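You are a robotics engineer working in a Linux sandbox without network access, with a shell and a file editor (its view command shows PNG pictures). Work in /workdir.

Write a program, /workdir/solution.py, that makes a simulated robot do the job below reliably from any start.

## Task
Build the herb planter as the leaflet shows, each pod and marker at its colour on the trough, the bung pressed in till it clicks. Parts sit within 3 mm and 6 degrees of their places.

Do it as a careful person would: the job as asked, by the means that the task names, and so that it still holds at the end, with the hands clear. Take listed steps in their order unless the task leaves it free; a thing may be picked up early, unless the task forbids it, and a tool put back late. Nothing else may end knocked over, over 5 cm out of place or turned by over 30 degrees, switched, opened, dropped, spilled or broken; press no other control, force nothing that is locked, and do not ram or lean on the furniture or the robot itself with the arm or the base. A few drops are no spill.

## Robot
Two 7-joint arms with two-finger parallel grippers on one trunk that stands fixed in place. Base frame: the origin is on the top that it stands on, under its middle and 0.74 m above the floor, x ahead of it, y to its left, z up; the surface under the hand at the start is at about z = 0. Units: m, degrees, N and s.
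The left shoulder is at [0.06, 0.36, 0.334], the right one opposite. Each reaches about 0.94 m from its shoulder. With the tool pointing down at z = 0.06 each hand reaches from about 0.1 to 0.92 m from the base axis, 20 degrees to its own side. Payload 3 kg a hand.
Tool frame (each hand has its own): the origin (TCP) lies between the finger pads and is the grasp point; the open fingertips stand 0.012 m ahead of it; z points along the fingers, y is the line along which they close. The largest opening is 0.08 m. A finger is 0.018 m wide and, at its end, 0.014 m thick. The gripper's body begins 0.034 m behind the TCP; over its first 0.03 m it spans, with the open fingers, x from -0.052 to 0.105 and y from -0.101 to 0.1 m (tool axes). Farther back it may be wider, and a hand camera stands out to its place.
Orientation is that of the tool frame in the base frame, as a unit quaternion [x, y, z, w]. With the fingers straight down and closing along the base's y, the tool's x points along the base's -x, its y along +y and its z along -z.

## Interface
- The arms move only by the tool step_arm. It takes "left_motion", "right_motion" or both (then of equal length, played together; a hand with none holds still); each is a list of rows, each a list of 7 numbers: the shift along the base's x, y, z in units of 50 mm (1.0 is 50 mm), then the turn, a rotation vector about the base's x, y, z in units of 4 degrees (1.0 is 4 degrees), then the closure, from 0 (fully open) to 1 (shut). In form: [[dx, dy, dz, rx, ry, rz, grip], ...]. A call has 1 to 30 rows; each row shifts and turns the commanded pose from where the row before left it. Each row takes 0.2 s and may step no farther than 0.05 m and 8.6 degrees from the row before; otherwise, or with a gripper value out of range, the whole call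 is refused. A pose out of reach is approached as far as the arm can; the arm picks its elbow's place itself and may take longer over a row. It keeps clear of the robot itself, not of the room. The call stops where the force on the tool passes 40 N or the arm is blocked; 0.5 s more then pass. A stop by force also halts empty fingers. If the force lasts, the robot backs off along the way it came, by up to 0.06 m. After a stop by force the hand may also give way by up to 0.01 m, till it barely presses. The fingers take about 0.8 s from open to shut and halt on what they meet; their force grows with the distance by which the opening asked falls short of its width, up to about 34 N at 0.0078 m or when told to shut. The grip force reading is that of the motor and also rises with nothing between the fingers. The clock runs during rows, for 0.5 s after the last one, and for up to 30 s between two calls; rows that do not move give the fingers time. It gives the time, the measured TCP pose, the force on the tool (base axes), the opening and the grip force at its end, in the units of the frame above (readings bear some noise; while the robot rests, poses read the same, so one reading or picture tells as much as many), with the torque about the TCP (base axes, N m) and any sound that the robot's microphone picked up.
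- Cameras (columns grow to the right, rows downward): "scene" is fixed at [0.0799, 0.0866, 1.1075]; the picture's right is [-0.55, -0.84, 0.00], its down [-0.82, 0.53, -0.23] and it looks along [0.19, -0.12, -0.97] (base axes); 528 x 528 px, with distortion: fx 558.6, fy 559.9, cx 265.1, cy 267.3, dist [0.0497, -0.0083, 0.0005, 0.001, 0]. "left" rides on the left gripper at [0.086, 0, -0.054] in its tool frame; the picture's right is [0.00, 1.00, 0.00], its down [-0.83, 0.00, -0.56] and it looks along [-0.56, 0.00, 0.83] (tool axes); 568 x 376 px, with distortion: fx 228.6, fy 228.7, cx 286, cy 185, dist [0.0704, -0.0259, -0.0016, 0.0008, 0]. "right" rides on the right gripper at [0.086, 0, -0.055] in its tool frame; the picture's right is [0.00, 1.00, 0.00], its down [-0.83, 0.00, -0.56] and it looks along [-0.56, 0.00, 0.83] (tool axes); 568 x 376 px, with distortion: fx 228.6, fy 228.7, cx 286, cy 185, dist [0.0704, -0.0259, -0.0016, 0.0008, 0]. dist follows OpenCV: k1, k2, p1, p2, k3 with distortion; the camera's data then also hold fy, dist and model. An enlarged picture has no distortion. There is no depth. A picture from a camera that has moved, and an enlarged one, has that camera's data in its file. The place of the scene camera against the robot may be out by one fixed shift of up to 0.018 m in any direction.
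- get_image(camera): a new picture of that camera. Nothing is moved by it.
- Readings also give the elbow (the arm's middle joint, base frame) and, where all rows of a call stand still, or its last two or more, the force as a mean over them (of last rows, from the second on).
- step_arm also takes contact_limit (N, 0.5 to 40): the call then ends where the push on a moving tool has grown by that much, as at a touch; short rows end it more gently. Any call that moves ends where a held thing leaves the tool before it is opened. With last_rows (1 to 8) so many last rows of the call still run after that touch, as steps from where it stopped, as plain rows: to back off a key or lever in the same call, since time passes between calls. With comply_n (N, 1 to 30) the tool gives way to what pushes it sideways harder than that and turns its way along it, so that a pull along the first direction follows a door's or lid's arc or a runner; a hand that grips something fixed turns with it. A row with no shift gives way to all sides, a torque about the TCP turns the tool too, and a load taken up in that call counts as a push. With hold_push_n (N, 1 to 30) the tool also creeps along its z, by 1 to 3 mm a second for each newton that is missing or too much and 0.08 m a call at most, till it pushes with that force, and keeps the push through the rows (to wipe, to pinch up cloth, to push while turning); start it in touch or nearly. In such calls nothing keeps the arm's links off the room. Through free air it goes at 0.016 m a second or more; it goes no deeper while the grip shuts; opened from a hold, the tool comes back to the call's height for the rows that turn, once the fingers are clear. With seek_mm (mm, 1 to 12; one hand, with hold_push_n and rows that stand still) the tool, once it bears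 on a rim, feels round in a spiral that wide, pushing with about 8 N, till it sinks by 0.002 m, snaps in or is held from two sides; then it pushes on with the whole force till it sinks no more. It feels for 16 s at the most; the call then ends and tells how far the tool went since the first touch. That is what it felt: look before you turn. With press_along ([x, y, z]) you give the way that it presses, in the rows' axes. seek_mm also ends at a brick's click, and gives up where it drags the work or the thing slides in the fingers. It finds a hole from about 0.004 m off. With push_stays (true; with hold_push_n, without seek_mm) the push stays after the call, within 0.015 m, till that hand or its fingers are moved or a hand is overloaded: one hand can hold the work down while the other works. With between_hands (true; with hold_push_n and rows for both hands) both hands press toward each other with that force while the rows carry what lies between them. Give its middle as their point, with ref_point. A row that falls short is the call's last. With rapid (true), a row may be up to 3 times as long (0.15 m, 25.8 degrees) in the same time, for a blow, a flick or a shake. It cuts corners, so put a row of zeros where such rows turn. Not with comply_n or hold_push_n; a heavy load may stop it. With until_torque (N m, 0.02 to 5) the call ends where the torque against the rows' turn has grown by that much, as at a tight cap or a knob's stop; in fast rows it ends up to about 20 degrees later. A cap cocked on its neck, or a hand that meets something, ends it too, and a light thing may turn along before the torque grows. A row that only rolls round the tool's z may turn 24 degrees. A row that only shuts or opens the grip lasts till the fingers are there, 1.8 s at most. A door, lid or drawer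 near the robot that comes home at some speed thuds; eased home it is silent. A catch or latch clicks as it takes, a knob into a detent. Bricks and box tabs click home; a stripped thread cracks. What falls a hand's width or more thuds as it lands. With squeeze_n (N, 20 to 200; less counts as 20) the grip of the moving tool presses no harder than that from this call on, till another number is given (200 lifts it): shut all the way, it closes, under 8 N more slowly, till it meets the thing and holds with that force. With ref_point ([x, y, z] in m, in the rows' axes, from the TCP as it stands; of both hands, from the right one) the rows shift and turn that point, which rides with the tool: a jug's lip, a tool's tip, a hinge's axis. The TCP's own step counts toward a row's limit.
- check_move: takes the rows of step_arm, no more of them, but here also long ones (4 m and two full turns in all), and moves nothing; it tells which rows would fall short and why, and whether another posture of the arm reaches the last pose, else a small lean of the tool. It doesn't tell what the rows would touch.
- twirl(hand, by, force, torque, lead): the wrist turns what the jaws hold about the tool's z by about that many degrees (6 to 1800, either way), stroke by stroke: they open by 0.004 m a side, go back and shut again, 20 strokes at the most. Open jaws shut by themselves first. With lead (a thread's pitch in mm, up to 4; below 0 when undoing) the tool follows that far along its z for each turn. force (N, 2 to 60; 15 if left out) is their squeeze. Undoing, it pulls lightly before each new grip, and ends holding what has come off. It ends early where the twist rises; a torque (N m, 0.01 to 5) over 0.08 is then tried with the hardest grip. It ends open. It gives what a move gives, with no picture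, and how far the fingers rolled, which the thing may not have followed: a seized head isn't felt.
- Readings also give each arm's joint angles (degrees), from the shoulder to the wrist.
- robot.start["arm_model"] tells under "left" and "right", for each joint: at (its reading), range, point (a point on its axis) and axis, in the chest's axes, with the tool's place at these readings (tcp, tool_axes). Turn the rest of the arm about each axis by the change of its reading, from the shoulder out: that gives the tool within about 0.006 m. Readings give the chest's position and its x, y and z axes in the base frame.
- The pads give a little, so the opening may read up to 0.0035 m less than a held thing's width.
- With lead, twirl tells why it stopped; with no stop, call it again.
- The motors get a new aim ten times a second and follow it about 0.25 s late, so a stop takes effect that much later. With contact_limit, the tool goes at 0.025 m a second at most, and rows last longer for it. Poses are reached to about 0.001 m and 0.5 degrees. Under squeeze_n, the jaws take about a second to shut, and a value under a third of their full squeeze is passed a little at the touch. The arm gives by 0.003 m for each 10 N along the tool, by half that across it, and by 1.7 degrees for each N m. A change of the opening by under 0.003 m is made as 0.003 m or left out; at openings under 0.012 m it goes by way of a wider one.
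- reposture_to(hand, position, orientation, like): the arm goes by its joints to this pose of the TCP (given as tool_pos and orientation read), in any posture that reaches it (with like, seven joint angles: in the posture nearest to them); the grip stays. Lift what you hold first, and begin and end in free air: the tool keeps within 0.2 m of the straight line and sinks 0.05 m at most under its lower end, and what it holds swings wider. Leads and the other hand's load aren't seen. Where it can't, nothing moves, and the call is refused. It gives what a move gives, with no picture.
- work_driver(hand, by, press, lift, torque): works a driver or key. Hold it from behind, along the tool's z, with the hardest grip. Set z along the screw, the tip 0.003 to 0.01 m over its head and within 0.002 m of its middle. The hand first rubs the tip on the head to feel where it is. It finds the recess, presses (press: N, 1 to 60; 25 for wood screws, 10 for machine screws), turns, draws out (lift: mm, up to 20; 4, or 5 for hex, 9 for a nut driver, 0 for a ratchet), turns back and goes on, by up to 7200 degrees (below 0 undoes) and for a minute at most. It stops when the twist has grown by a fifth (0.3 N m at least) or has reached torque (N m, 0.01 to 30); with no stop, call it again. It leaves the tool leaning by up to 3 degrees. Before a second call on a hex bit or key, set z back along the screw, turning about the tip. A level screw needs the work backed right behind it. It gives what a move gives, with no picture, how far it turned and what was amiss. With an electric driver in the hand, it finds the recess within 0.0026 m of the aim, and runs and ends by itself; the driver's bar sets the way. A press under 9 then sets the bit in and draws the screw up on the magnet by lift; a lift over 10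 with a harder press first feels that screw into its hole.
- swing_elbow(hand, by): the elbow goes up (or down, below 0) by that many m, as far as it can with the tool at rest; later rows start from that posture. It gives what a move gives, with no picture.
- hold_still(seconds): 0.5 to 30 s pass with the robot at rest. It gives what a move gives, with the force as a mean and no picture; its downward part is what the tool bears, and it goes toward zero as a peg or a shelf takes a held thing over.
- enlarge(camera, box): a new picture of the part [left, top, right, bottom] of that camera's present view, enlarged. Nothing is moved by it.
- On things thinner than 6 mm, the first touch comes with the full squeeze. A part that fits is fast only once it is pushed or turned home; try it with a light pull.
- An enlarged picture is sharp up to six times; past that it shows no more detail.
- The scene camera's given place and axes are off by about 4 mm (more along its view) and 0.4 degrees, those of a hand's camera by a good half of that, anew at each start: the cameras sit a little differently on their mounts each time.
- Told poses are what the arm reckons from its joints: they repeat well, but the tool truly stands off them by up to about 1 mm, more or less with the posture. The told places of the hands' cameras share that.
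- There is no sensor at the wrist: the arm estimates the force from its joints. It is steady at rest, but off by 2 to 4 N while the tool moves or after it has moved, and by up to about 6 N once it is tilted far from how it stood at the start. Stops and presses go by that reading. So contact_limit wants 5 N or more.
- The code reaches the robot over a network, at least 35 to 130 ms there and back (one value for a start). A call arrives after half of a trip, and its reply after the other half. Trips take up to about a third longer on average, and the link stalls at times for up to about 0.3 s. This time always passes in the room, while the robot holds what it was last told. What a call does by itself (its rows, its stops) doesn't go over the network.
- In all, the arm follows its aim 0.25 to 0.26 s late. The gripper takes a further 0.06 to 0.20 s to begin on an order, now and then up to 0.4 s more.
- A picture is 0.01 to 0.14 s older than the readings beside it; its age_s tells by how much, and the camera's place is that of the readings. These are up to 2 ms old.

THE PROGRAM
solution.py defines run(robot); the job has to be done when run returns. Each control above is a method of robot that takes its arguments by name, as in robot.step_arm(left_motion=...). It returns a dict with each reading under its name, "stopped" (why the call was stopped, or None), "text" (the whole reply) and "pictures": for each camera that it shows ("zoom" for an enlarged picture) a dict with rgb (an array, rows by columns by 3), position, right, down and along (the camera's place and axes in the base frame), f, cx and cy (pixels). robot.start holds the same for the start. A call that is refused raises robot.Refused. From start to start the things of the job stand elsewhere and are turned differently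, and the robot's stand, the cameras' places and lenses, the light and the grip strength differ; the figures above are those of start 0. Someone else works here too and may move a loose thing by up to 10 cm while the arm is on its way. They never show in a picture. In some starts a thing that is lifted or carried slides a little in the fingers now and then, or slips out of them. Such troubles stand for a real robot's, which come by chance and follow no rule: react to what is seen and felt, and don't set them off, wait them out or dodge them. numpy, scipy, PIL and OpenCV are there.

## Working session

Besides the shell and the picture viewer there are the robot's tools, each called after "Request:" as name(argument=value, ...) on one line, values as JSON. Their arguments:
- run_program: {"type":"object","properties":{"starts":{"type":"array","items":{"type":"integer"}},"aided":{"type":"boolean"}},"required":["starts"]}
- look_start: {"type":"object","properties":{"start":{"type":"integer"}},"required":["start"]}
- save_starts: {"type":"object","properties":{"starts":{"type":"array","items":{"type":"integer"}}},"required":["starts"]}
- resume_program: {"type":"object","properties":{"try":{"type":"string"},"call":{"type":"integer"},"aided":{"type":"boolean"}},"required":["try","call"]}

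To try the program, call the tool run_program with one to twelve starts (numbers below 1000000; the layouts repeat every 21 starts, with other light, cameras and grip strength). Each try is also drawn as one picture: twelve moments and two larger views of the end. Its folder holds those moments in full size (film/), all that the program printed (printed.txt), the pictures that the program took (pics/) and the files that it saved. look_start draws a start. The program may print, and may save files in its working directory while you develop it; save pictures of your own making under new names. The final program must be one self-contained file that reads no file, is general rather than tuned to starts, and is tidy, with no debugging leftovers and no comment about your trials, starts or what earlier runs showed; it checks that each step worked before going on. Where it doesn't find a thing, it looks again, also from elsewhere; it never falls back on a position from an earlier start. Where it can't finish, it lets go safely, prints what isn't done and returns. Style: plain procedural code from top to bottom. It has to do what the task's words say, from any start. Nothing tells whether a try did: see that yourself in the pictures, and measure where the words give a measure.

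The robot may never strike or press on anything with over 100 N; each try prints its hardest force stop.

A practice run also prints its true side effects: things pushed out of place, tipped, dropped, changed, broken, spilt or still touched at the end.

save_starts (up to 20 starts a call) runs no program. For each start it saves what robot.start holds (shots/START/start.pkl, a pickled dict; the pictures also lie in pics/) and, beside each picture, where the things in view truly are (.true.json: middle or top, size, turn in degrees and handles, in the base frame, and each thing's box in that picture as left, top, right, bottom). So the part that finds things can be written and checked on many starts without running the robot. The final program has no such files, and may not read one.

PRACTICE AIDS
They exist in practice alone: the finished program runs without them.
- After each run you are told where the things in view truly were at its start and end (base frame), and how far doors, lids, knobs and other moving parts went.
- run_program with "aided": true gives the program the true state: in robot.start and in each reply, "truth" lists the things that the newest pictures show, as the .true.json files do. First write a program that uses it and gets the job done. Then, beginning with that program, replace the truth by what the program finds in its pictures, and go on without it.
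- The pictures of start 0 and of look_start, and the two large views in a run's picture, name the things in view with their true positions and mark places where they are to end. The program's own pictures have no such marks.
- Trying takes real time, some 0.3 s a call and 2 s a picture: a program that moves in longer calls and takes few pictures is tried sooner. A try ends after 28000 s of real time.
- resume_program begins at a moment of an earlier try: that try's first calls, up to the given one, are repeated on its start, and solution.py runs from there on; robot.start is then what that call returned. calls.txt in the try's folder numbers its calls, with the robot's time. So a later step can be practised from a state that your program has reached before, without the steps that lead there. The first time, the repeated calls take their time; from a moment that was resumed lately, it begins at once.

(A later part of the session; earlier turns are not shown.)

```bash
cd /workdir && cat src/50_cam.py src/55_colour.py src/60_fit.py
```

```text
# ---------------------------------------------------------------- taking pictures

MOUNT = {hand: frame([85.65, 0, height], rot(2, 90) @ rot(0, -34.2)) for hand, height in (('left', -54.6), ('right', -53.7))}


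def camera_of(view):
    return view['told'] @ now['camera fix'][view['hand']]


def project(view, points, camera=None):
    local = carry(inverse(camera_of(view) if camera is None else camera), points)
    return view['centre'] + view['f'] * local[..., :2] / np.maximum(local[..., 2:], 1e-3)


def rays(view, pixels):
    flat = (np.asarray(pixels, float) - view['centre']) / view['f']
    return unit(np.concatenate([flat, np.ones(flat.shape[:-1] + (1,))], -1) @ camera_of(view)[:3, :3].T)


def in_picture(view, pixels, border=2):
    return ((pixels > border) & (pixels < np.array(view['rgb'].shape[1::-1]) - 1 - border)).all(-1)


def make_view(hand, picture, opening):
    axes = Rotation.from_matrix(np.array([picture['right'], picture['down'], picture['along']]).T).as_matrix()
    told = frame(1000 * np.array(picture['position']), axes)
    return {'hand': hand, 'told': told, 'tool': told @ inverse(MOUNT[hand]), 'opening': opening, 'f': picture['f'],
            'centre': np.array([picture['cx'], picture['cy']]), 'rgb': np.asarray(picture['rgb']),
            'smooth': cv2.GaussianBlur(np.float32(picture['rgb']), (0, 0), 0.7)}


def photograph(hand, window):
    """An enlarged picture of a window (left, top, right, bottom) of a hand's camera."""
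    picture = now['robot'].enlarge(camera=hand, box=[float(v) for v in window])['pictures']['zoom']
    view = make_view(hand, picture, opening_of(hand))
    now['seen tool'][hand] = view['tool']
    now['tool offset'][hand] = view['tool'][:3, 3] - 1000 * reading(hand, 'tool_pos')
    return view


def close_up(hand, points, spare=8):
    """A picture that just takes in these points, with some mm to spare."""
    lens = now['lens'][hand]
    size = np.array(lens['rgb'].shape[1::-1], float)
    local = carry(inverse(tool_of(hand) @ MOUNT[hand] @ now['camera fix'][hand]), points)
    flat = np.clip(local[:, :2] / np.maximum(local[:, 2:], 10), -1.3, 1.3)
    square = (flat ** 2).sum(1, keepdims=True)
    pixels = [lens['cx'], lens['cy']] + lens['f'] * flat * (1 + lens['dist'][0] * square + lens['dist'][1] * square ** 2)
    low, high = np.clip(pixels.min(0), 0, size), np.clip(pixels.max(0), 0, size)
    extent = high - low + 2 * spare * lens['f'] / max(np.median(local[:, 2]), 60)
    half = size / 2 * np.clip((extent / size).max(), 1 / 6, 1)
    middle = np.clip((low + high) / 2, half, size - half)
    return photograph(hand, np.concatenate([np.maximum(middle - half, 0), np.minimum(middle + half, size)]))


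def wide_views(hand):
    """Two pictures that cover all that a hand's camera sees beyond its fingers."""
    height, width = now['lens'][hand]['rgb'].shape[:2]
    return [photograph(hand, [left, 0, left + width * 2 // 3, height * 2 // 3]) for left in (0, width - width * 2 // 3)]


def aim_camera(hand, target, bearing, slant, reach, leeway=25):
    """Brings a hand's camera to look at a point: toward a bearing, slanting from the vertical, from a distance."""
    poses, costs = [], []
    for swerve in np.arange(-leeway, leeway + 1, 12.5 if leeway < 60 else 20):
        for lean, back in ((0, 0), (-10, 0), (10, 0), (0, 50), (-10, 50), (20, 50)):
            sight = rot(2, bearing + swerve) @ rot(1, -slant - lean) @ -UP
            axes = rot(2, bearing + swerve) @ rot(1, 21 - slant - lean) @ DOWN
            poses.append(frame(target - (reach + back) * sight - axes @ MOUNT[hand][:3, 3], axes))
            costs.append(3 * abs(swerve) / leeway + abs(lean) / 5 + back / 20)
    joints = best_posture(hand, poses, costs)
    if joints is None or not travel(hand, joints):
        return False
    play(hand, [np.zeros(6)])
    return True
# ---------------------------------------------------------------- colours

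# Ranges of log(red / green), log(blue / green) and log brightness for each colour, and how soft their ends are.
COLOURS = {
    'trough': [(-0.12, 0.01, -0.50, -0.20, 3.3, 6, 0.025)],
    'cream': [(0.05, 0.18, -0.36, -0.17, 4.3, 6, 0.02), (-0.02, 0.12, -0.25, 0.03, 5.47, 6, 0.02)],
    'white': [(-0.03, 0.04, -0.08, 0.03, 5.2, 6, 0.02), (0.0, 0.12, -0.22, -0.05, 5.42, 6, 0.02)],
    'black': [(-0.03, 0.14, -0.2, 0.0, 0, 3.6, 0.03), (0.04, 0.13, -0.16, -0.04, 0, 4.7, 0.025)],
    'brown': [(0.15, 0.36, -0.45, -0.15, 0, 4.2, 0.03)],
    'wood': [(0.22, 0.42, -0.7, -0.38, 4.1, 5.4, 0.04)],
    'teal': [(-0.5, -0.19, -0.12, 0.16, 3.3, 5.5, 0.025)],
    'green': [(-0.8, -0.33, -1.0, -0.42, 0, 6, 0.06)],
    'purple': [(0.22, 0.65, 0.28, 0.75, 0, 6, 0.06)],
    'yellow': [(0.0, 0.4, -1.9, -0.85, 3.3, 6, 0.06)],
    'orange': [(0.5, 0.9, -1.1, -0.45, 3.3, 6, 0.06)],
    'red': [(0.85, 1.4, -0.42, -0.05, 3.3, 6, 0.06)],
}
TROUGH_TINT = np.array([-0.025, -0.27])


def tint_of(rgb):
    logs = np.log(rgb + np.float32(8))
    return logs[..., 0] - logs[..., 1], logs[..., 2] - logs[..., 1], logs.sum(-1) / 3


def likeness(view, colour, rgb):
    """From 0 to 1, how well some pixels of a view match a colour."""
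    red, blue, light = tint_of(rgb)
    cast = np.float32(now['colour cast'][view['hand']])
    best = 0
    for *ends, softness in COLOURS[colour]:
        excess = sum(((value - np.clip(value, low, high)) / soft) ** 2 for value, low, high, soft
                     in zip((red - cast[0], blue - cast[1], light), ends[::2], ends[1::2], (softness, softness, 0.1)))
        best = np.maximum(best, np.exp(-0.5 * excess))
    return best


def colour_map(view, colour):
    """Where a view shows a colour; black has to be darker than its surroundings, which a broad shadow is not."""
    like = likeness(view, colour, view['smooth'])
    if colour == 'black':
        light = tint_of(cv2.GaussianBlur(view['smooth'], (0, 0), 1.5))[2]
        size = int(min(75 * view['f'] / view['told'][2, 3], 200))
        like *= np.clip((cv2.morphologyEx(light, cv2.MORPH_CLOSE, np.ones((size, size))) - light) / 0.3, 0, 1)
    return like


def edge_weight(view, colour, contrast, inside, outside):
    """How much a step in a picture looks like the border of a piece of this colour."""
    if colour == 'clear':
        veiled = np.where(outside.mean(-1) < 55, inside[..., 1] > outside[..., 1], inside[..., 0] < outside[..., 0])
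        return 0.8 * veiled * contrast ** 2 / (contrast ** 2 + 0.04 ** 2)
    match = likeness(view, colour, inside) * (1 - 0.5 * likeness(view, colour, outside))
    return contrast ** 2 / (contrast ** 2 + 0.07 ** 2) * (0.3 + 0.7 * match)


def balance_colours(views, trough):
    """Takes each camera's colour cast from the top of the trough."""
    spots = carry(trough, [(u, v, TOP) for u in np.arange(-155, 156, 10) for v in (45, -47)])
    for hand in HANDS:
        samples = []
        for view in views:
            pixels = project(view, spots)
            if view['hand'] == hand:
                columns, rows = pixels[in_picture(view, pixels)].round().astype(int).T
                samples.extend(view['smooth'][rows, columns])
        samples = np.array([sample for sample in samples if 60 < sample[1] < 235])
        if len(samples) > 10:
            now['colour cast'][hand] = np.clip(np.median(tint_of(samples)[:2], axis=1) - TROUGH_TINT, -0.12, 0.12)
# ---------------------------------------------------------------- fitting a part's outline to pictures

def piece_edges(solid, eye):
    """Points and directions along the rims, edges and outlines of one solid."""
    shape, at, size = solid
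    lines, points, tangents = [], [], []
    heights = [-size[2], size[2]] if size[2] > 0.1 else [size[2]]
    if shape == 'box':
        corners = np.array([(-1, -1), (1, -1), (1, 1), (-1, 1)]) * size[:2]
        lines += [([*corners[k - 1], z], [*corners[k], z]) for k in range(4) for z in heights]
        lines += [([*corner, -size[2]], [*corner, size[2]]) for corner in corners]
    else:
        for z in heights:
            radius = size[int(z > 0)]
            around = np.linspace(0, 2 * np.pi, int(14 + 1.3 * radius), endpoint=False)
            points.append(np.stack([radius * np.cos(around), radius * np.sin(around), np.full(len(around), z)], 1))
            tangents.append(np.stack([-np.sin(around), np.cos(around), 0 * around], 1))
        x, y, z = (eye - at[:3, 3]) @ at[:3, :3]
        cosine = (size[:2].mean() + z * (size[1] - size[0]) / (2 * size[2])) / np.hypot(x, y)
        if abs(cosine) < 1:
            for a in np.arctan2(y, x) + np.array([-1, 1]) * np.arccos(cosine):
                lines.append([[r * np.cos(a), r * np.sin(a), z] for r, z in zip(size[:2], (-size[2], size[2]))])
    for start, end in np.array(lines):
        length = np.linalg.norm(end - start)
        if length > 3:
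            count = int(1.6 * length ** 0.55)
            points.append(start + ((np.arange(count) + 1) / (count + 1))[:, None] * (end - start))
            tangents.append(np.tile((end - start) / length, (count, 1)))
    return carry(at, np.vstack(points)), np.vstack(tangents) @ at[:3, :3].T


def outline(kind, pose, eye):
    """The edges of a part that show from the eye: points, tangents, outward normals and the colour inside."""
    colours = np.array([colour for colour, _ in PIECES[kind]] + ['none'])
    solids = placed(pose, [solid for _, solid in PIECES[kind]])
    edges = [piece_edges(solid, eye) for solid in solids]
    owner = np.concatenate([[k] * len(points) for k, (points, _) in enumerate(edges)])
    points, tangents = (np.vstack(column) for column in zip(*edges))
    normals = unit(np.cross(points - eye, tangents))
    probes = unit(np.vstack([points - 0.15 * normals, points + 0.15 * normals]) - eye)
    ranges = np.linalg.norm(points - eye, axis=1)
    depths = np.array([ray_entry(solid, eye, probes) for solid in solids] + [np.full(len(probes), 1e6)])
    depths[np.ix_(colours == 'clear', np.tile(colours[owner] != 'clear', 2))] = np.inf
    first, depths = depths.argmin(0).reshape(2, -1), depths.min(0).reshape(2, -1)
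    flipped = first[0] != owner
    normals[flipped] *= -1
    inner, outer = np.where(flipped, first[::-1], first)
    beyond = np.where(flipped, depths[0], depths[1]) - ranges
    keep = (inner == owner) & (beyond > -0.8) & ((colours[inner] != colours[outer]) | (beyond > 4))
    marks = colours[owner] == 'mark'
    normals[marks] *= -1
    inside = colours[np.where(marks, outer, owner)]
    keep &= inside != 'none'
    return points[keep], tangents[keep], normals[keep], inside[keep]


def hand_solids(tool, opening):
    """The gripper, for telling what it hides."""
    solids = [box([-22, -102, -110], [22, 102, -33]), box([-54, -18, -90], [-28, 18, -43])]
    for side in (1, -1):
        solids += [slab(21, 17, -7, 13, 0, side * (opening / 2 + 6.5)), slab(22, 18, -19, -7, 0, side * (opening / 2 + 14)),
                   slab(22, 22, -34, -19, 0, side * (opening / 2 + 17))]
    return placed(tool, solids)


def edge_candidates(view, kind, pose, hiders, reach):
    """For each visible edge point of a part, the four likeliest steps in the picture within reach (mm) of it."""
    camera = camera_of(view)
    eye = camera[:3, 3]
    points, tangents, normals, colours = outline(kind, pose, eye)
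    keep = in_picture(view, project(view, points, camera), 3) & ((points - eye) @ camera[:3, 2] > 20)
    keep[keep] = ~hidden(hiders + hand_solids(view['tool'], view['opening']), eye, points[keep] + 0.7 * normals[keep])
    if keep.sum() < 4:
        return None
    points, tangents, normals, colours = points[keep], tangents[keep], normals[keep], colours[keep]
    pixels = project(view, points, camera)
    across = (project(view, points + 0.1 * normals, camera) - pixels) * 10
    along = unit(project(view, points + 0.1 * tangents, camera) - pixels)
    pixel_size = 1 / np.linalg.norm(across, axis=1)
    count = int(np.clip(reach / np.median(pixel_size), 4, 60) / 0.7) + 4
    offsets = 0.7 * np.arange(-count, count + 1) * pixel_size[:, None]
    grid = pixels[:, None] + offsets[..., None] * across[:, None]
    profile = sum(cv2.remap(view['smooth'], np.float32(grid + k * along[:, None]), None, cv2.INTER_LINEAR,
                            borderMode=cv2.BORDER_REPLICATE) for k in (-1.3, 0, 1.3)) / 3
    slope = np.linalg.norm(profile[:, 2:] - profile[:, :-2], axis=2)
    before, middle, after = slope[:, 2:-4], slope[:, 3:-3], slope[:, 4:-2]
    places = offsets[:, 4:-4] + 0.35 * pixel_size[:, None] * np.clip((before - after) / (before - 2 * middle + after - 1e-6), -1, 1)
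    inside, outside = profile[:, 1:-7], profile[:, 7:-1]
    contrast = middle / (profile[:, 4:-4].mean(2) + 25)
    weights = np.zeros(middle.shape)
    for colour in set(colours):
        rows = colours == colour
        weights[rows] = edge_weight(view, colour, contrast[rows], inside[rows], outside[rows])
    weights *= (middle > before) & (middle >= after)
    best = np.argsort(-weights * np.exp(-0.3 * (places / reach) ** 2), axis=1)[:, :4]
    return {'points': points, 'normals': normals, 'places': np.take_along_axis(places, best, 1),
            'weights': np.take_along_axis(weights, best, 1), 'blur': np.hypot(0.6 * pixel_size, 0.12)}


def shows(view, points):
    """Whether the box round these points reaches into a view."""
    pixels = project(view, points)
    return (pixels.max(0) > 0).all() and (pixels.min(0) < view['rgb'].shape[1::-1]).all()


def joined(matches):
    return {key: np.concatenate([match[key] for match in matches]) for key in matches[0]}


def motion_rates(match, pivot):
    """How each edge point moves outward with the shifts and turns of a frame."""
    lever = np.cross(match['points'] - pivot[:3, 3], match['normals'])
    return np.hstack([match['normals'] @ pivot[:3, :3], np.radians(lever @ pivot[:3, :3])])


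def agreement(match, moves, width):
    """For each set of outward moves and each edge point, how well its candidates agree with the move."""
    misses = (match['places'] - moves[..., None]) / np.hypot(match['blur'], width)[:, None]
    return match['weights'] / (1 + 0.5 * misses ** 2) ** 2


def search_motion(match, rates, spread, slack):
    """The motion within its spread that most edge points agree on, by narrowing random trials."""
    chance = np.random.default_rng(1)
    some = slice(None, None, 1 + len(rates) // 260)
    match, rates = {key: value[some] for key, value in match.items()}, rates[some]
    middle, scatter = np.zeros(len(spread)), np.diag(spread ** 2)
    for _ in range(5):
        trials = chance.multivariate_normal(middle, scatter, 350, method='cholesky')
        trials[0] = middle
        width = np.hypot(slack, 0.35 * np.sqrt(((rates @ scatter) * rates).sum(1).mean()))
        scores = agreement(match, trials @ rates.T, width).max(-1).mean(-1) * (1 - 0.012 * ((trials / spread) ** 2).sum(1))
        elite = trials[np.argsort(-scores)[:18]]
        middle, scatter = elite[:9].mean(0), np.cov(elite.T) + 0.08 * scatter
    return middle


def settle_motion(match, rates, spread, motion, origin, slack):
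    """Robust least squares from a first motion; gives the motion and its covariance."""
    index = np.arange(len(rates))
    for width in slack + np.array([0.8, 0.5, 0.3, 0.15, 0.05, 0, 0]):
        votes = agreement(match, rates @ motion, width)
        pick = votes.argmax(1)
        weights = votes[index, pick] / (match['blur'] ** 2 + slack ** 2) * min(1, 3 * len(spread) ** 2 / len(rates))
        information = rates.T @ (weights[:, None] * rates) + np.diag(spread ** -2)
        motion = np.linalg.solve(information, rates.T @ (weights * match['places'][index, pick]) + origin / spread ** 2)
    return motion, np.linalg.inv(information)


def fit(views, kind, pose, spread, hiders, pivot=None, slack=0.3):
    """Fits a part to pictures from a first pose, which may be off by spread (three shifts, three turns of the
    pivot frame). Gives the pose, the share of its outline that is seen, and how many points could be seen."""
    spread = np.array(spread, float)
    pivot = frame(carry(pose, middle_of(kind))) if pivot is None else pivot
    views = [view for view in views if shows(view, carry(pose, corners_of(kind)))]
    total, score, count = np.zeros(6), 0, 0
    reach = 2 * spread[:3].max() + np.radians(2 * spread[3:].max()) * min(span_of(kind), 120) / 2 + 1
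    for stage, reach in enumerate((reach, reach / 3 + 1, 1.5)):
        matches = [edge_candidates(view, kind, pose, hiders, reach) for view in views]
        matches = [match for match in matches if match]
        if not matches:
            return pose, 0, 0
        match = joined(matches)
        rates = motion_rates(match, pivot)
        motion = search_motion(match, rates, spread / (1 + 2 * stage), slack) if stage < 2 else np.zeros(6)
        motion, _ = settle_motion(match, rates, spread, motion, -total, slack)
        step = pivot @ frame(motion[:3], turn(motion[3:])) @ inverse(pivot)
        pose, pivot, total = trued(step @ pose), shifted(pivot, pivot[:3, :3] @ motion[:3]), total + motion
        score, count = agreement(match, rates @ motion, slack + 0.15).max(1).mean(), len(rates)
    return pose, score, count


def calibrate(views, trough):
    """Finds the trough's pose together with how each hand's camera sits on its mount."""
    spread = np.array([8, 8, 0.5, 0.1, 0.1, 3] + [2, 2, 2, 0.3, 0.3, 0.3] * 2)
    total = np.zeros(18)
    for reach, slack in ((10, 3), (6, 1.5), (3, 0.6), (2, 0.3)):
        matches, rates = [], []
        for view in views:
            match = edge_candidates(view, 'trough', trough, [], reach)
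            if match:
                own = -motion_rates(match, camera_of(view))
                matches.append(match)
                rates.append(np.hstack([motion_rates(match, trough)] + [own * (view['hand'] == hand) for hand in HANDS]))
        motion, _ = settle_motion(joined(matches), np.vstack(rates), spread, np.zeros(18), -total, slack)
        total += motion
        steps = [frame(step[:3], turn(step[3:])) for step in motion.reshape(3, 6)]
        trough = trough @ steps[0]
        for hand, step in zip(HANDS, steps[1:]):
            now['camera fix'][hand] = now['camera fix'][hand] @ step
    return trough
```

```bash
cd /workdir && cat src/65_find.py; for f in dev/build.sh dev/ed.py dev/tail.py dev/x1.py dev/resume.py dev/p3.py dev/pall.sh dev/lib.py; do echo "== $f"; cat $f; done; ls dev
```

```text
# ---------------------------------------------------------------- finding things

SURE, LIKELY = 0.4, 0.27
CELL = 3.0
AREA = np.array([[40.0, -720], [680, 500]])


def telling_colours(kind):
    """The colour that gives a part away, then its others that show well."""
    colours = [colour for colour, _ in PIECES[kind] if colour not in ('mark', 'clear', 'white') or kind == 'bar']
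    return [colour for colour in dict.fromkeys(colours) if colour != 'mark']


def colour_volume(views, colours, height):
    """For each cell of the space over the table, the share of the views that show one of these colours there."""
    size = tuple(int(n) for n in (AREA[1] - AREA[0]) / CELL)
    levels = np.arange(0, height + 2 * CELL, 2 * CELL)
    sums = np.zeros((len(levels), size[1], size[0], 2), np.float32)
    for view in views:
        like = np.max([colour_map(view, colour) for colour in colours], 0)
        layers = np.dstack([like, np.ones_like(like)]).astype(np.float32)
        lens = np.array([[view['f'], 0, view['centre'][0]], [0, view['f'], view['centre'][1]], [0, 0, 1]])
        mapping = lens @ inverse(camera_of(view))[:3]
        x, y = np.meshgrid(np.arange(size[0], dtype=np.float32), np.arange(size[1], dtype=np.float32))
        for level, z in enumerate(levels):
            plane = mapping @ np.array([[CELL, 0, AREA[0, 0]], [0, CELL, AREA[0, 1]], [0, 0, z], [0, 0, 1]])
            ahead = np.float32(plane[2, 0]) * x + np.float32(plane[2, 1]) * y + np.float32(plane[2, 2]) > 60
            sums[level] += cv2.warpPerspective(layers, plane, size, flags=cv2.INTER_LINEAR | cv2.WARP_INVERSE_MAP) * ahead[..., None]
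    return sums[..., 0] / (sums[..., 1] + 0.3)


def volume_at(volume, points):
    cells = np.rint((points - [*AREA[0], 0]) / [CELL, CELL, 2 * CELL]).astype(int)
    x, y, z = (np.clip(cells[..., k], 0, volume.shape[2 - k] - 1) for k in range(3))
    return volume[z, y, x]


@lru_cache(None)
def probes_of(kind):
    """Points inside the telling piece of a part, inside the whole of it, and just outside it."""
    colours = telling_colours(kind)
    low, high = corners_of(kind)[[0, -1]]
    cloud = np.random.default_rng(2).uniform(low - 8, high + 8, (30000, 3))
    depth = [distance([solid for colour, solid in PIECES[kind] if colour in some], cloud) for some in (colours[:1], colours)]
    openings = [(shape, at, size + [0, 0, 20]) for colour, (shape, at, size) in PIECES[kind] if colour == 'mark']
    if kind == 'plate':
        depth = [np.maximum(d, -distance(openings, cloud)) for d in depth]
    inner = [cloud[d < 0.3 * d.min()][:30] for d in depth]
    return inner[0], inner[1], cloud[(depth[1] > 4) & (depth[1] < 7)][:50]


def guesses(views, kind, floors, count, tilts=None):
    """Resting poses of a kind of part that the colours in the views speak for, best first."""
    colours = telling_colours(kind)
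    height = max(floors) + min(span_of(kind), 170 if is_round(kind) else 72)
    telling = colour_volume(views, colours[:1], height)
    whole = telling if len(colours) == 1 else colour_volume(views, colours, height)
    key, inner, outer = probes_of(kind)
    anchor = key[np.argmin(np.linalg.norm(key - key.mean(0), axis=1))]
    found = []
    for floor in floors:
        for tilt in RESTS[family(kind)] if tilts is None else tilts:
            upright = is_round(kind) and tilt in (0, 180)
            yaws = [0] if upright else np.arange(0, 360, min(20, 800 / span_of(kind)))
            rest = resting(kind, tilt, 0, [0, 0, floor])
            level = telling[min(int(round(carry(rest, anchor)[2] / (2 * CELL))), len(telling) - 1)]
            seeds = np.argwhere(level > max(0.2, 0.4 * level.max()))[:, ::-1] * CELL + AREA[0]
            seeds = np.pad(seeds[::1 + len(seeds) // (6000 if upright else 1200)], ((0, 0), (0, 1)))
            for yaw in yaws if len(seeds) else []:
                pose = frame(axes=rot(2, yaw)) @ rest
                pose[:2, 3] -= carry(pose, anchor)[:2]
                around = carry(pose, outer)
                shares = [volume_at(volume, seeds[:, None] + points).mean(1) for volume, points in (
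                    (telling, carry(pose, key)), (whole, carry(pose, inner)), (whole, around[around[:, 2] > floor - 5]))]
                scores = (shares[0] + shares[1]) / 2 - 0.7 * shares[2]
                for _ in range(count):
                    best = scores.argmax()
                    found.append((scores[best], tilt, shifted(pose, seeds[best])))
                    scores[np.linalg.norm(seeds - seeds[best], axis=1) < 25] = -1
    chosen = []
    for score, tilt, pose in sorted(found, key=lambda guess: -guess[0]):
        near = [other for _, other, at in chosen if np.linalg.norm(carry(at, anchor) - carry(pose, anchor)) < 25]
        if score > 0.08 and tilt not in near and len(chosen) < count:
            chosen.append((score, tilt, pose))
    return chosen


def levelled(kind, pose):
    """The same pose of a part; a round one is spun so that its x axis lies level."""
    if not is_round(kind):
        return pose
    across = np.cross(UP, pose[:3, 2]) + [1e-4, 0, 0]
    across = unit(across - (across @ pose[:3, 2]) * pose[:3, 2])
    return frame(pose[:3, 3], np.array([across, np.cross(pose[:3, 2], across), pose[:3, 2]]).T)


def rated(views, part, guess, spreads=([6, 6, 2, 5, 5, 8], [2, 2, 2, 5, 5, 4])):
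    """Fits a part from a guess. Gives a score for the match, which falls if the pose is impossible, and the pose."""
    pose, score, seen, hiders = guess, 1, 0, solids_around(part)
    for spread in spreads:
        if score > 0.1:
            pose, score, seen = fit(views, part['kind'], pose, spread, hiders, slack=0.5)
    gap = support_gap(part, pose)
    return score * seen / (seen + 25) / (1 + max(0, gap - 2) / 12 + max(0, -gap - 2) / 5), pose


def stood_up(views, part, score, pose):
    """Prefers the pose in which a part stands square on its floor, unless the pictures speak against it."""
    tilt = 180 * round(tilt_of(pose) / 180)
    if abs(tilt_of(pose) - tilt) > 9:
        return score, pose
    middle = middle_of(part['kind'])
    axes = tip_onto(pose[:3, 2], UP * np.cos(np.radians(tilt))) @ pose[:3, :3]
    square = frame(carry(pose, middle) - axes @ middle, axes)
    lowest = carry(square, corners_of(part['kind']))[:, 2].min()
    floor = min([0, MAT_TOP, lowest + 3], key=lambda height: abs(height - lowest))
    square = shifted(square, UP * (floor - lowest) * (floor in (0, MAT_TOP)))
    square_score, square = rated(views, part, square, [[1.5, 1.5, 1.2, 0.2, 0.2, 2]])
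    return (max(score, square_score), square) if square_score > 0.88 * score else (score, pose)


def best_of(entries):
    return max(entries, key=lambda entry: entry[0])


def locate(views, parts, floors=(0, MAT_TOP)):
    """Looks in some views for lost parts of one kind, and notes the poses of those that it finds."""
    kind, parts = parts[0]['kind'], list(parts)
    tried = [rated(views, parts[0], guess) for _, _, guess in guesses(views, kind, floors, 2 + 4 * len(parts))]
    for place in HOLDER_PLACES.get(family(kind), []):
        score, pose = rated(views, parts[0], now['mat'] @ frame(place), [[1, 1, 0.5, 0.3, 0.3, 0.5]])
        tried.append((1.3 * score * (support_gap(parts[0], pose) > -2.5), pose))
    for _ in range(len(parts) + 2):
        if not tried or not parts:
            break
        score, pose = best_of(tried)
        middle = carry(pose, middle_of(kind))
        if score < SURE or (kind == 'bung' and score < 0.7):
            lowest = carry(pose, surface_of(kind))[:, 2].min()
            spot = [*middle[:2], max([height for height in floors if height < lowest + 5] or [0])]
            rests = [resting(kind, tilt, yaw, spot) for tilt in RESTS[family(kind)] + [22]
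                     for yaw in ([0] if is_round(kind) and tilt % 180 == 0 else range(0, 360, 45))]
            score, pose = best_of([(score, pose)] + [rated(views, parts[0], rest) for rest in rests])
            score, pose = best_of([(score, pose), rated(views, parts[0], pose)])
        score, pose = stood_up(views, parts[0], score, pose)
        body = placed(pose, solids_of(kind))
        tried = [(rating, at) for rating, at in tried if distance(body, carry(at, surface_of(kind)), 5).min() > -3
                 and np.linalg.norm(carry(at, middle_of(kind)) - middle) > 12]
        if score > LIKELY:
            parts.pop(0).update(pose=levelled(kind, pose), score=score)


def find_trough(views):
    """The trough's pose, from its colour and then its edges; None if it is not in the views."""
    volume = colour_volume(views, ['trough'], TOP)
    top = np.argwhere(cv2.blur(volume[int(TOP / (2 * CELL))], (5, 5)) > 0.4)[:, ::-1] * CELL + AREA[0]
    if len(top) < 200:
        return None
    best = (0.3, None)
    middle = np.median(top, axis=0)
    top = top[np.linalg.norm(top - middle, axis=1) < 200]
    along = np.linalg.eigh(np.cov(top.T))[1][:, 1]
    for yaw in heading(along) + np.array([0, 180]):
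        for slide in (0, -25, 25):
            pose = frame([*top.mean(0), 0], rot(2, yaw)) @ frame([slide, 0, 0])
            for spread in ([14, 9, 1, 0.2, 0.2, 3], [4, 4, 1, 0.2, 0.2, 1]):
                pose, score, _ = fit(views, 'trough', pose, spread, [], slack=1.5)
            best = max(best, (score, pose), key=lambda entry: entry[0])
    return best[1]


def samples_at(view, points):
    """A view's colours at a grid of points, and which of the points it shows."""
    pixels = project(view, points)
    return cv2.remap(view['smooth'], np.float32(pixels), None, cv2.INTER_LINEAR), in_picture(view, pixels)


def find_leaflet(views):
    """A solid round the leaflet, which leans back behind the mat: in its plane the views agree on its print."""
    sheet = np.stack(np.broadcast_arrays(np.arange(-140.0, 140, 2), 0, np.arange(70.0, 200, 2)[:, None]), -1)
    best = (-np.inf, None)
    for back in range(160, 230, 3):
        for yaw in np.arange(-7.5, 8, 1.5):
            pose = now['mat'] @ frame([0, back, 0], rot(2, yaw) @ rot(0, -30))
            prints = []
            for view in views:
                colours, shown = samples_at(view, carry(pose, sheet))
                if shown.mean() > 0.15:
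                    light = np.log(colours.mean(2) + 8)
                    detail = cv2.GaussianBlur(light, (0, 0), 1.2) - cv2.GaussianBlur(light, (0, 0), 5)
                    prints.append(np.clip(detail, -0.1, 0.1) * cv2.erode(np.uint8(shown), np.ones((13, 13))))
            best = best_of([best, ((np.sum(prints, 0) ** 2).sum() - np.sum(np.square(prints)), pose)])
    return placed(best[1], [box([-245, -3, 0], [320, 60, 325])])[0]


def read_labels(views):
    """The colours of the three labels on the trough's front, from its left; None if they are not all seen."""
    patch = np.stack(np.broadcast_arrays(np.arange(-21.0, 22, 3), -53.5, np.array([[25.0], [28.0]])), -1)
    votes, solids = np.zeros((3, len(HERBS))), solids_around()
    for view in views:
        eye = camera_of(view)[:3, 3]
        if angle(eye - now['trough'][:3, 3], -now['trough'][:3, 1]) > 70:
            continue
        for k in range(3):
            points = carry(now['trough'], patch + [(k - 1) * PITCH, 0, 0])
            colours, shown = samples_at(view, points)
            shown &= ~hidden(solids, eye, points.reshape(-1, 3)).reshape(shown.shape)
            votes[k] += [(likeness(view, herb, 2 * colours) * shown).sum() for herb in HERBS]
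    order = votes.argmax(1)
    return [HERBS[k] for k in order] if len(set(order)) == 3 and votes.max(1).min() > 4 else None
== dev/build.sh
#!/bin/bash
# usage: build.sh [extra files]  -> solution.py
cd /workdir
python3 - "$@" <<'P'
import glob,sys
s='\n\n'.join(open(f).read() for f in sorted(glob.glob('src/*.py')))
for f in sys.argv[1:]: s+=open(f).read()
open('solution.py','w').write(s)
compile(s,'solution.py','exec'); print(len(s.splitlines()),'lines')
P
== dev/ed.py
def sub(f,a,b,n=1):
    s=open(f).read(); assert a in s,(f,a); open(f,'w').write(s.replace(a,b,n))
def cut(f,a,b,new):
    s=open(f).read(); i=s.index(a); j=s.index(b,i) if b else len(s); open(f,'w').write(s[:i]+new+s[j:])
== dev/tail.py


# ======== development logging
import pickle as _pk, time as _tm, traceback as _tb
np.set_printoptions(precision=2,suppress=True,linewidth=190)
_LOG={'views':[],'fits':[],'events':[]}
_LOUD=[False]; _KEYS=set()
def _t(): return '[%4d %3d]'%(now['readings'].get('t',0),len(_LOG['views']))
def _pv(p): return np.concatenate([p[:3,3],[tilt_of(p),heading(p[:3,0])]])
def _d(a,b): return np.concatenate([(inverse(a)@b)[:3,3],Rotation.from_matrix((inverse(a)@b)[:3,:3]).as_rotvec(degrees=True)])
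def _state(): return {k:_pk.loads(_pk.dumps(now.get(k))) for k in ('parts','mat','trough','fixtures','camera fix','colour cast')}
def _wrap(name,before=None,after=None):
    f=globals()[name]
    def g(*a,**k):
        c=before(*a,**k) if before else None
        r=f(*a,**k)
        if after: after(r,c,*a,**k)
        return r
    globals()[name]=g
def _photo(v,c,*a):
    v['id']=len(_LOG['views']); _LOG['views'].append({k:x for k,x in v.items() if k not in('rgb','smooth')})
_wrap('photograph',after=_photo)
def _note(r,c,reply):
    s={k:v for k,v in reply.items() if k not in _KEYS and not k.startswith('stopped in')} if _KEYS and 'left_tool_pos' in reply else None
    if not _KEYS: _KEYS.update(reply); _KEYS.update(['stopped','text','pictures','truth','stops so far']+[h+x for h in HANDS for x in ('_mean force'," joints allow a turn about the tool's z of")])
    if reply.get('stopped') or s: print(_t(),'     stopped:',str(reply.get('stopped')).replace('the force on the tool changed by as much as was asked','touch').split('; the commanded')[0][:160],s or '')
    if 'text' in reply: _LOG['events'].append((len(_LOG['views']),reply['text'],reply.get('truth')))
_wrap('note',after=_note)
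def _ev(tag,part,views,**k): _LOG['fits'].append(dict(tag=tag,kind=part['kind'],pose=part['pose'],idx=[p is part for p in now['parts']].index(True),views=[v['id'] for v in views],state=_state(),**k))
def _survey(r,c):
    print(_t(),'survey',r,_pv(now['trough']),{h:_d(np.eye(4),now['camera fix'][h]) for h in HANDS})
    print('   ',' | '.join('%s %s'%(p['kind'],'LOST' if p['pose'] is None else '%.2f'%p['score']+(' t%d'%tilt_of(p['pose']) if tilt_of(p['pose'])>2 else '')) for p in now['parts'])); _LOG['world']=_state()
_wrap('survey',after=_survey)
_wrap('choose',before=lambda s:_tm.process_time(),after=lambda r,c,s:print(_t(),'== %s: %s cost %.0f lean %.0f yaw %.0f at %s %s (%.0fs)'%(s['kind'],r[0]['hand'],r[0]['cost'],angle(r[0]['tool'][:3,2],-UP),heading(r[0]['tool'][:3,0]),_pv(r[1]['pose']).round(),'' if r[0]['goal']['step'] else 'STAGE',_tm.process_time()-c)))
_wrap('search',before=lambda p:print(_t(),'search',p['kind'],p['last seen']),after=lambda r,c,p:print(_t(),'  found',r and (_pv(p['pose']),'%.2f'%p['score'])))
def _stood(r,c,views,part,score,pose):
    if _LOUD[0]: print(_t(),'   refit %.2f (was %.2f)'%(r[0],part['score']),(r[1]-part['pose'])[:3,3],'tilt %.1f free %.2f/%.1f'%(tilt_of(r[1]),score,tilt_of(pose))); _ev('refit',dict.__call__(part) if 0 else part,views,result=r)
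_wrap('stood_up',after=_stood)
_r0=refit
def refit(*a):
    _LOUD[0]=True
    try: return _r0(*a)
    finally: _LOUD[0]=False
_wrap('take',after=lambda r,c,p,plan:print(_t(),'   held %.1f'%p['width'],_d(inverse(plan['hold']['tool']),p['in hand'])))
def _lih(r,c,h,views):
    p=now['held'][h]; k=p['kind']; b=np.array([[0,0,0.],[0,0,corners_of(k)[-1,2]]]); d=carry(p['in hand'],b)-carry(c,b)
    print(_t(),'   in hand %.2f bottom %s top %s turn %s'%(r,d[0],d[1],turn_between(c,p['in hand']))); _ev('hand',p,views,prior=c,hand=h)
_wrap('look_in_hand',before=lambda h,v:now['held'][h]['in hand'],after=_lih)
_wrap('look_at_trough',before=lambda v,p:now['trough'],after=lambda r,c,v,p:(print(_t(),'   trough',_d(c,now['trough'])[[0,1,2,5]]),_ev('trough',p,v,result=(0,now['trough']),prior=c)))
def _sink(r,c,h,b):
    p=now['held'][h]; print(_t(),'   sink left %.1f'%r,'F',reading(h,'contact_force'),'off',tool_of(h)[:2,3]-b[:2],'at',carry(inverse(now['trough']),(tool_of(h)@p['in hand'])[:3,3]) if p else '','open %.1f'%opening_of(h))
_wrap('sink',before=lambda h,b:tool_of(h),after=_sink)
def _play(r,c,h,rows,**o):
    if 'hold_push_n' in o: print(_t(),'   push moved',(tool_of(h)-c)[:3,3],'F',reading(h,'contact_force'))
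_wrap('play',before=lambda h,*a,**o:tool_of(h),after=_play)
_wrap('confirm',after=lambda r,c,h,p:(print(_t(),'   confirm %.2f'%r[0],_d(p['pose'],r[1])),_ev('confirm',p,[_LOG['views'][-1]|{'id':len(_LOG['views'])-1}],result=r)))
_run=run
def run(robot):
    try: _run(robot)
    except Exception: _tb.print_exc(); print(_tb.format_exc())
    finally:
        _LOG['end']=_state(); _pk.dump(_LOG,open('log.pkl','wb')); print('cpu %.0f'%_tm.process_time())

_wrap('glide',after=lambda r,c,h,t:print(_t(),'   glide',r,t[-1][:3,3]))
def _truth(r,c,h,p):
    T=[e[2] for e in _LOG['events'] if e[2]]
    if not T: return
    m=carry(p['pose'],middle_of(p['kind']))
    t=min([t for t in T[-1] if 'centre' in t],key=lambda t:np.linalg.norm(1000*np.array(t['centre'])-m))
    print('      truth',t['name'],1000*np.array(t['centre'])-m,t.get('foot_top_z'),t.get('tilt'))
_wrap('confirm',after=_truth)

def _save(step):
    s={k:v for k,v in now.items() if k not in('robot','lens')}; s['readings']={k:v for k,v in now['readings'].items() if k not in('pictures','truth','text')}
    s['lens']={h:dict(now['lens'][h],rgb=now['lens'][h]['rgb'].shape) for h in HANDS}
    _LOG.setdefault('saves',[]).append((step,_pk.dumps(s),dict(SEAT_HEIGHTS)))
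_wrap('do_step',before=_save)
== dev/x1.py

# explore the depths: accept any stop well below the rim, and go on deeper than guessed
_s1=sink
def sink(hand,place):
    p=now['held'][hand]
    k=p and family(p['kind'])
    if k not in ('tube','post','pod','float','marker','dome'): return _s1(hand,place)
    _s1(hand,place)
    left=tool_of(hand)[2,3]-place[2]
    if left<-0.7:
        for _ in range(4):
            if play(hand,[[0,0,-1,0,0,0]]*4+[np.zeros(6)],contact_limit=7): break
        left=tool_of(hand)[2,3]-place[2]; print('deeper',left)
    if left<depth_of(k)-5 and abs(left)>0.7 and k in ('tube','post') and not seated(k):
        print('ADJUST',k,left)
        o={'tube':'float','post':'bar'}[k]; SEAT_HEIGHTS[o]=tuple(x+left+.5 for x in SEAT_HEIGHTS[o]); SEAT_HEIGHTS[k]=(SEAT_HEIGHTS[k][0]+left+.5,TOP)
        return 0
    return 0 if left<depth_of(k)-8 else left
== dev/resume.py
exec(open('/workdir/dev/lib.py').read())
import base64,zlib
L=load_run(sys.argv[1]); kind=sys.argv[2]; n=int(sys.argv[3]) if len(sys.argv)>3 else 0
step,blob,_=[s for s in L['saves'] if kind in s[0]['kind']][n]
t=pickle.loads(blob)['readings']['t']; d=L['files'][0].rsplit('/',2)[0]
C=[l.split() for l in open(d+'/calls.txt') if l[0].isdigit()]
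c=min([c for c in C if c[3]!='enlarge'],key=lambda c:abs(float(c[1])-t)); print(d,'call',c,t)
open('/workdir/dev/r.py','w').write("""
import base64 as _b,zlib as _z
def _run(robot):
    now.clear(); now.update(_pk.loads(_z.decompress(_b.b64decode(%r)))); now['robot']=robot
    for h in HANDS: now['lens'][h]['rgb']=np.zeros(now['lens'][h]['rgb'])
    note(robot.start); now['missed']={h:[] for h in HANDS}; _LOG['world']=_state()
    S=steps_for(HERBS); finish(build(S[S.index(%r):]))
"""%(base64.b64encode(zlib.compress(blob)),step))
== dev/p3.py
exec(open('/workdir/dev/p1.py').read().split("if __name__")[0])
s=int(sys.argv[1]); world(s)
for step in steps_for(HERBS):
    part=sorted([p for p in now['parts'] if p['kind']==step['kind'] and p['seat'] is None],key=lambda p:-p['pose'][0,3])[0]
    if sys.argv[2] in step['kind']: break
    part['pose']=seat_pose(step); part['seat']=step
print(s,part['kind'],pv(part['pose']),'trough',pv(now['trough']).round(),'REST',tool_at('left',REST)[:3,3].round())
goal=seat_goal(part,step); n=0
for hold in holds_of(part['kind']):
    if hold['cost']>float(sys.argv[3]): continue
    T=ways_to_take(part,hold)
    if not T: continue
    Pu=ways_to_put(part,hold,goal); o='c%.0f tau%.0f takes %d (%.0f) puts %d'%(hold['cost'],angle(hold['tool'][:3,2],-UP),len(T),min(t[0] for t in T),len(Pu))
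    for h in HANDS:
        a=stance(h,part,T,REST); b=Pu and stance(h,part,Pu,REST); o+=' | %s %s %s'%(h[0],a and '%.0f'%a['cost'],b and '%.0f'%b['cost'])
    print(o); n+=1
    if n>11: break
== dev/pall.sh
cd /workdir; export OMP_NUM_THREADS=1 OPENBLAS_NUM_THREADS=1
(python3 dev/p1.py 0 1 3 4 5 6 > dev/pa.txt 2>&1 &  python3 dev/p1.py 8 9 11 12 14 17 > dev/pb.txt 2>&1; wait); cat dev/pa.txt dev/pb.txt | awk '{c=0; for(i=1;i<=NF;i++) if($i ~ /^c[0-9]+$/){c=substr($i,2)+0; break}} c>'$1' || /NONE|STAGE|Error/' | cut -c1-150
== dev/lib.py
import glob,pickle,sys,time
sys.path.insert(0,'/workdir/dev')
from show import grid
for _f in sorted(glob.glob('/workdir/src/*.py')): exec(compile(open(_f).read(),_f,'exec'))
np.set_printoptions(precision=2,suppress=True,linewidth=170)
STARTS=[0,1,3,4,5,6,8,9,11,12,14,17]
def reset():
    now.clear(); now['colour cast']={h:np.zeros(2) for h in HANDS}; now['parts']=[]; now['camera fix']={h:np.eye(4) for h in HANDS}
    now.update(trough=None,fixtures=[],held={h:None for h in HANDS},missed={h:[] for h in HANDS})
def prep(v):
    v['smooth']=cv2.GaussianBlur(np.float32(v['rgb']),(0,0),0.7); return v
def survey_of(s):
    V,t=pickle.load(open(f'/workdir/runs/012_start{s}/survey.pkl','rb'))
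    return [prep(v) for p in V for v in p],t
def kind_of(n):
    for a,b in (('basil','green'),('thyme','purple'),('chives','yellow')):
        if a in n: return n.replace(a,b)
    return n.split()[-1]
def draw(v,items,hiders=(),flip=True,scale=1):
    im=cv2.resize(v['rgb'][:,:,::-1].copy(),None,fx=scale,fy=scale,interpolation=cv2.INTER_CUBIC)
    for kind,pose in items:
        eye=camera_of(v)[:3,3]; P,T,N,C=outline(kind,pose,eye)
        P=P[(P-eye)@camera_of(v)[:3,2]>10]
        if len(P): P=P[~hidden(list(hiders)+hand_solids(v['tool'],v['opening']),eye,P)]
        for a in (project(v,P)+.5)*scale-.5:
            if abs(a).max()<5000: cv2.circle(im,(int(a[0]*16),int(a[1]*16)),14,(255,0,255),-1,cv2.LINE_AA,4)
    return im[::-1,::-1].copy() if flip else im
def pv(p): return np.concatenate([p[:3,3],[angle(p[:3,2],UP),heading(p[:3,0])]])
def load_run(d):
    d=d if d.startswith('runs') else glob.glob('/workdir/runs/'+d+'*')[0]
    L=pickle.load(open(d+'/log.pkl','rb')); L['files']=sorted(glob.glob(d+'/pics/*_zoom.png'),key=lambda f:int(f.split('/')[-1].split('_')[0])); return L
def view_of(L,i):
    v=dict(L['views'][i]); v['rgb']=cv2.imread(L['files'][i])[:,:,::-1].copy(); v['id']=i; return prep(v)
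def restore(L,e):
    reset(); now.update(pickle.loads(pickle.dumps(e['state']))); return [view_of(L,i) for i in e['views']],now['parts'][e['idx']]
def label(im,t): cv2.putText(im,t,(5,18),0,.55,(0,255,255),2); return im
bounds.pkl
build.sh
c1.py
c2.py
c3.py
cols.pkl
d2.py
dims.py
e1.py
e2.py
e3.py
e4.py
e5.py
e6.py
e7.py
e8.py
ed.py
f1.py
f2.py
f3.py
f4.py
f5.py
f6.py
f7.py
fits.pkl
lib.py
m1.py
m10.py
m2.py
m3.py
m4.py
m5.py
m6.py
m7.py
m8.py
m9.py
meas.py
mont.py
mont0.png
mont1.png
mont2.png
o1.txt
o2.txt
ov.py
p1.py
p2.py
p3.py
pa.txt
pall.sh
pb.txt
r.py
resume.py
s1.py
show.py
src_v0
sv.py
t1.py
t2.py
tail.py
v.png
v1.png
v2.png
world0.pkl
world1.pkl
world11.pkl
world12.pkl
world14.pkl
world17.pkl
world3.pkl
world4.pkl
world5.pkl
world6.pkl
world8.pkl
world9.pkl
x1.py
x2.py
xlib.py
```

```bash
cd /workdir && export OMP_NUM_THREADS=1 OPENBLAS_NUM_THREADS=1 && python3 dev/resume.py 023 'yellow marker' && dev/build.sh dev/tail.py dev/x1.py dev/r.py; cat dev/p1.py; python3 dev/p3.py 0 'yellow marker' 12
```

```text
/workdir/runs/023_start0 call ['336', '631.4', 's', 'step_arm'] 631.4
1933 lines
exec(open('/workdir/dev/lib.py').read())
def world(s):
    reset(); now.update(pickle.load(open(f'dev/world{s}.pkl','rb')))
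    for p in now['parts']: p.update(sought=True,seat=None)
    now['readings']={h+'_joint angles':REST for h in HANDS}
def desc(plan):
    H=plan['hold']['tool']; return '%s c%.0f lean%.0f yaw%.0f tau%.0f up%.0f'%(plan['hand'][0],plan['cost'],angle(plan['tool'][:3,2],-UP),heading(plan['tool'][:3,0]),angle(H[:3,2],-UP),(plan['top']-plan['tool'])[2,3])
if __name__=='__main__':
  for s in (map(int,sys.argv[1:]) if sys.argv[1:] else STARTS):
    world(s); t00=time.time()
    for step in steps_for(HERBS):
        for k in range(4):
            t0=time.time()
            try: plan,part=choose(step)
            except Setback as e:
                print(s,'NONE',e); part=[p for p in now['parts'] if p['kind']==step['kind'] and p['seat'] is None][0]; part['pose']=seat_pose(step); part['seat']=step; break
            ch=stance(plan['hand'],part,ways_to_put(part,plan['hold'],plan['goal']),plan['joints'])
            print(s,step['kind'],'t%.0f'%tilt_of(part['pose']),desc(plan),'| put c%.0f lean%.0f yaw%.0f z%.1f up%.0f'%(ch['cost'],angle(ch['tool'][:3,2],-UP),heading(ch['tool'][:3,0]),ch['pose'][2,3],(ch['top']-ch['tool'])[2,3]),'' if plan['goal']['step'] else 'STAGE t%.0f %s'%(tilt_of(ch['pose']),carry(inverse(now['mat']),ch['pose'][:3,3]).round()),'%.1fs'%(time.time()-t0),flush=True)
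            part['pose']=levelled(part['kind'],ch['pose'])
            if plan['goal']['step']: part['pose']=seat_pose(step); part['seat']=step; break
            t=min(RESTS[family(part['kind'])],key=lambda t:abs(t-tilt_of(part['pose'])))
            z=part['pose'][:3,2]; part['pose']=levelled(part['kind'],resting(part['kind'],t,heading(z)+90,[*part['pose'][:2,3],round(carry(part['pose'],surface_of(part['kind']))[:,2].min())]))
    print(s,'total',time.time()-t00)
0 yellow marker [225.38 202.93  11.36   0.17 -86.77] trough [347. -82.   0.   0. -87.] REST [312. 698. 403.]
c6 tau52 takes 1 (11) puts 1 | l None None | r None 23
c4 tau52 takes 1 (14) puts 1 | l None None | r None 22
c4 tau45 takes 1 (7) puts 1 | l None None | r None 17
c0 tau45 takes 1 (7) puts 1 | l None None | r None 17
c2 tau45 takes 1 (7) puts 1 | l None None | r None 17
c6 tau45 takes 1 (7) puts 1 | l None None | r None 18
c2 tau45 takes 1 (8) puts 1 | l None None | r None 17
c4 tau45 takes 1 (7) puts 1 | l None None | r None 17
c6 tau45 takes 1 (7) puts 1 | l None None | r None 17
c2 tau45 takes 1 (7) puts 1 | l None None | r None 16
c4 tau45 takes 1 (7) puts 1 | l None None | r None 17
c4 tau38 takes 1 (6) puts 1 | l None None | r None 13
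```

Request:
resume_program(try="023_start0", call=336, aided=true)

```text
start 0: the program ran to its end; ended at 974 s after 189 calls; force stops 0; side effects: none; picture: runs/026_start0/film.png
truly, at the start (base frame, m): herb planter trough middle [0.348, -0.083, 0.041], turned -87.0 degrees; pot plate middle [0.204, -0.101, 0.018], turned 79.0 degrees; pot basket middle [0.291, -0.34, 0.038], turned -77.0 degrees; seedling dome middle [0.258, -0.475, 0.037], turned 178.0 degrees; basil pod middle [0.319, 0.141, 0.042], turned -87.0 degrees; basil marker middle [0.28, 0.204, 0.034], turned -87.0 degrees; pot basket middle [0.221, -0.335, 0.038], turned 93.0 degrees; seedling dome middle [0.358, -0.452, 0.037], turned -9.0 degrees; thyme pod middle [0.46, 0.18, 0.042], turned -155.0 degrees; thyme marker middle [0.335, 0.207, 0.034], turned -87.0 degrees; pot basket middle [0.37, -0.299, 0.038], turned 141.0 degrees; seedling dome middle [0.489, -0.418, 0.037], turned -102.0 degrees; chives pod middle [0.254, 0.062, 0.042], turned -102.0 degrees; chives marker middle [0.225, 0.201, 0.034], turned -87.0 degrees; gauge tube middle [0.237, 0.267, 0.052], turned -87.0 degrees; level float middle [0.302, 0.27, 0.06], turned -87.0 degrees
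truly, at the end (base frame, m): herb planter trough middle [0.348, -0.084, 0.041], turned -87.0 degrees; pot plate middle [0.356, -0.083, 0.074], turned 93.0 degrees; pot basket middle [0.355, -0.084, 0.063], turned -9.0 degrees; seedling dome middle [0.359, -0.148, 0.108], turned 15.0 degrees; basil pod middle [0.352, -0.017, 0.071], turned -88.0 degrees; basil marker middle [0.306, -0.02, 0.079], turned -87.0 degrees; pot basket middle [0.36, -0.149, 0.063], turned 168.0 degrees; seedling dome middle [0.354, -0.084, 0.108], turned 50.0 degrees; thyme pod middle [0.354, -0.083, 0.071], turned 174.0 degrees; thyme marker middle [0.309, -0.086, 0.079], turned -87.0 degrees; pot basket middle [0.352, -0.017, 0.063], turned 101.0 degrees; seedling dome middle [0.352, -0.017, 0.108], turned -93.0 degrees; chives pod middle [0.36, -0.148, 0.071], turned -146.0 degrees; chives marker middle [0.312, -0.152, 0.079], turned -87.0 degrees; gauge tube middle [0.234, -0.247, 0.02], turned 148.0 degrees; level float middle [0.324, -0.206, 0.068], turned -110.0 degrees
07] tilt 0.0 free 0.49/0.4
[ 871  32]    held 14.1 [-0.75 -0.24  0.02 -0.09  0.18 -0.01]
[ 876  34]    in hand 0.71 bottom [0.17 0.59 0.09] top [-0.31  0.05  0.09] turn [-0.18  0.16  0.  ]
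[ 876  34]    trough [0.02 1.11 1.23 0.  ]
[ 878  36]    in hand 0.74 bottom [ 0.01 -0.03 -0.05] top [ 0.09  0.04 -0.05] turn [ 0.02 -0.03  0.  ]
[ 878  36]    trough [ 0.08 -0.35  0.22  0.05]
[ 884  36]    sink left -1.3 F [0.  0.3 0.5] off [-0.16 -0.21] at [148.33   8.    48.73] open 14.1
deeper -17.27306680782931
ADJUST post -17.27306680782931
[ 893  37]    trough [-0.19 -0.06 -0.13  0.01]
[ 893  37]    confirm 0.39 [ 1.41  0.98 -0.35  0.53 -0.88  0.  ]
      truth level float [-39.87  23.99 -66.96] [0.018, 0.118] 0
[ 893  37] == post: left cost 6 lean 0 yaw 139 at [402. 276.  10.   0.  34.]  (1s)
[ 900  38]    refit 0.41 (was 0.93) [ 0.17 -0.54 -0.44] tilt 0.0 free 0.41/0.1
[ 905  39]    refit 0.54 (was 0.93) [-0.05 -0.09  0.09] tilt 0.0 free 0.54/0.2
[ 913  39]    held 14.1 [-0.   -0.25  0.05 -0.1  -0.17 -0.09]
[ 915  41]    in hand 0.71 bottom [ 0.35 -0.06  0.05] top [-0.6   0.07  0.05] turn [0.04 0.32 0.  ]
[ 915  41]    trough [-0.07 -0.6  -0.41 -0.06]
[ 917  43]    in hand 0.74 bottom [0.07 0.12 0.09] top [0.01 0.06 0.09] turn [-0.02  0.02  0.  ]
[ 917  43]    trough [ 0.18 -0.13  0.13  0.02]
[ 924  43]    sink left -1.2 F [-0.3  1.1  0.1] off [0.43 0.04] at [-147.82    8.67   32.03] open 14.1
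deeper -15.699384350250483
[ 934  44]    trough [-0.08 -0.02 -0.1   0.04]
[ 934  44]    confirm 0.51 [ 0.05 -0.18  1.08  0.36 -0.34  0.  ]
      truth seedling dome [  3.85 -82.57 -10.28] [0.081, 0.134] 0
[ 934  44] == bar: left cost 5 lean 0 yaw 93 at [464. -76.  49.   0. -87.]  (0s)
[ 940  45]    refit 0.63 (was 0.79) [ 0.22 -0.63 -0.47] tilt 0.0 free 0.63/0.1
[ 945  46]    refit 0.58 (was 0.79) [ 0.07 -0.11  0.07] tilt 0.1 free 0.58/0.2
[ 954  46]    held 31.8 [-0.14 -0.12  0.27 -0.08 -0.19 -0.05]
[ 957  48]    in hand 0.32 bottom [-0.73  0.32 -0.16] top [-0.73  0.31 -0.16] turn [-0.05 -0.01 -0.06]
[ 957  48]    trough [ 0.    0.19 -0.21 -0.02]
[ 961  50]    in hand 0.34 bottom [-0.05  0.   -0.05] top [-0.04 -0.01 -0.05] turn [-0.04 -0.04 -0.  ]
[ 961  50]    trough [ 0.06 -0.41 -0.08 -0.2 ]
[ 965  50]    sink left -1.7 F [-0.8 -0.2 -1.3] off [-0.12  0.61] at [ -0.62   8.14 189.38] open 31.8
[ 969  51]    trough [0.05 0.27 0.5  0.19]
[ 969  51]    confirm 0.29 [ 4.13  0.02 -4.61  1.23 -2.63  0.16]
      truth seedling dome [ -1.88  -1.67 -89.75] [0.081, 0.134] 0
cpu 15
```

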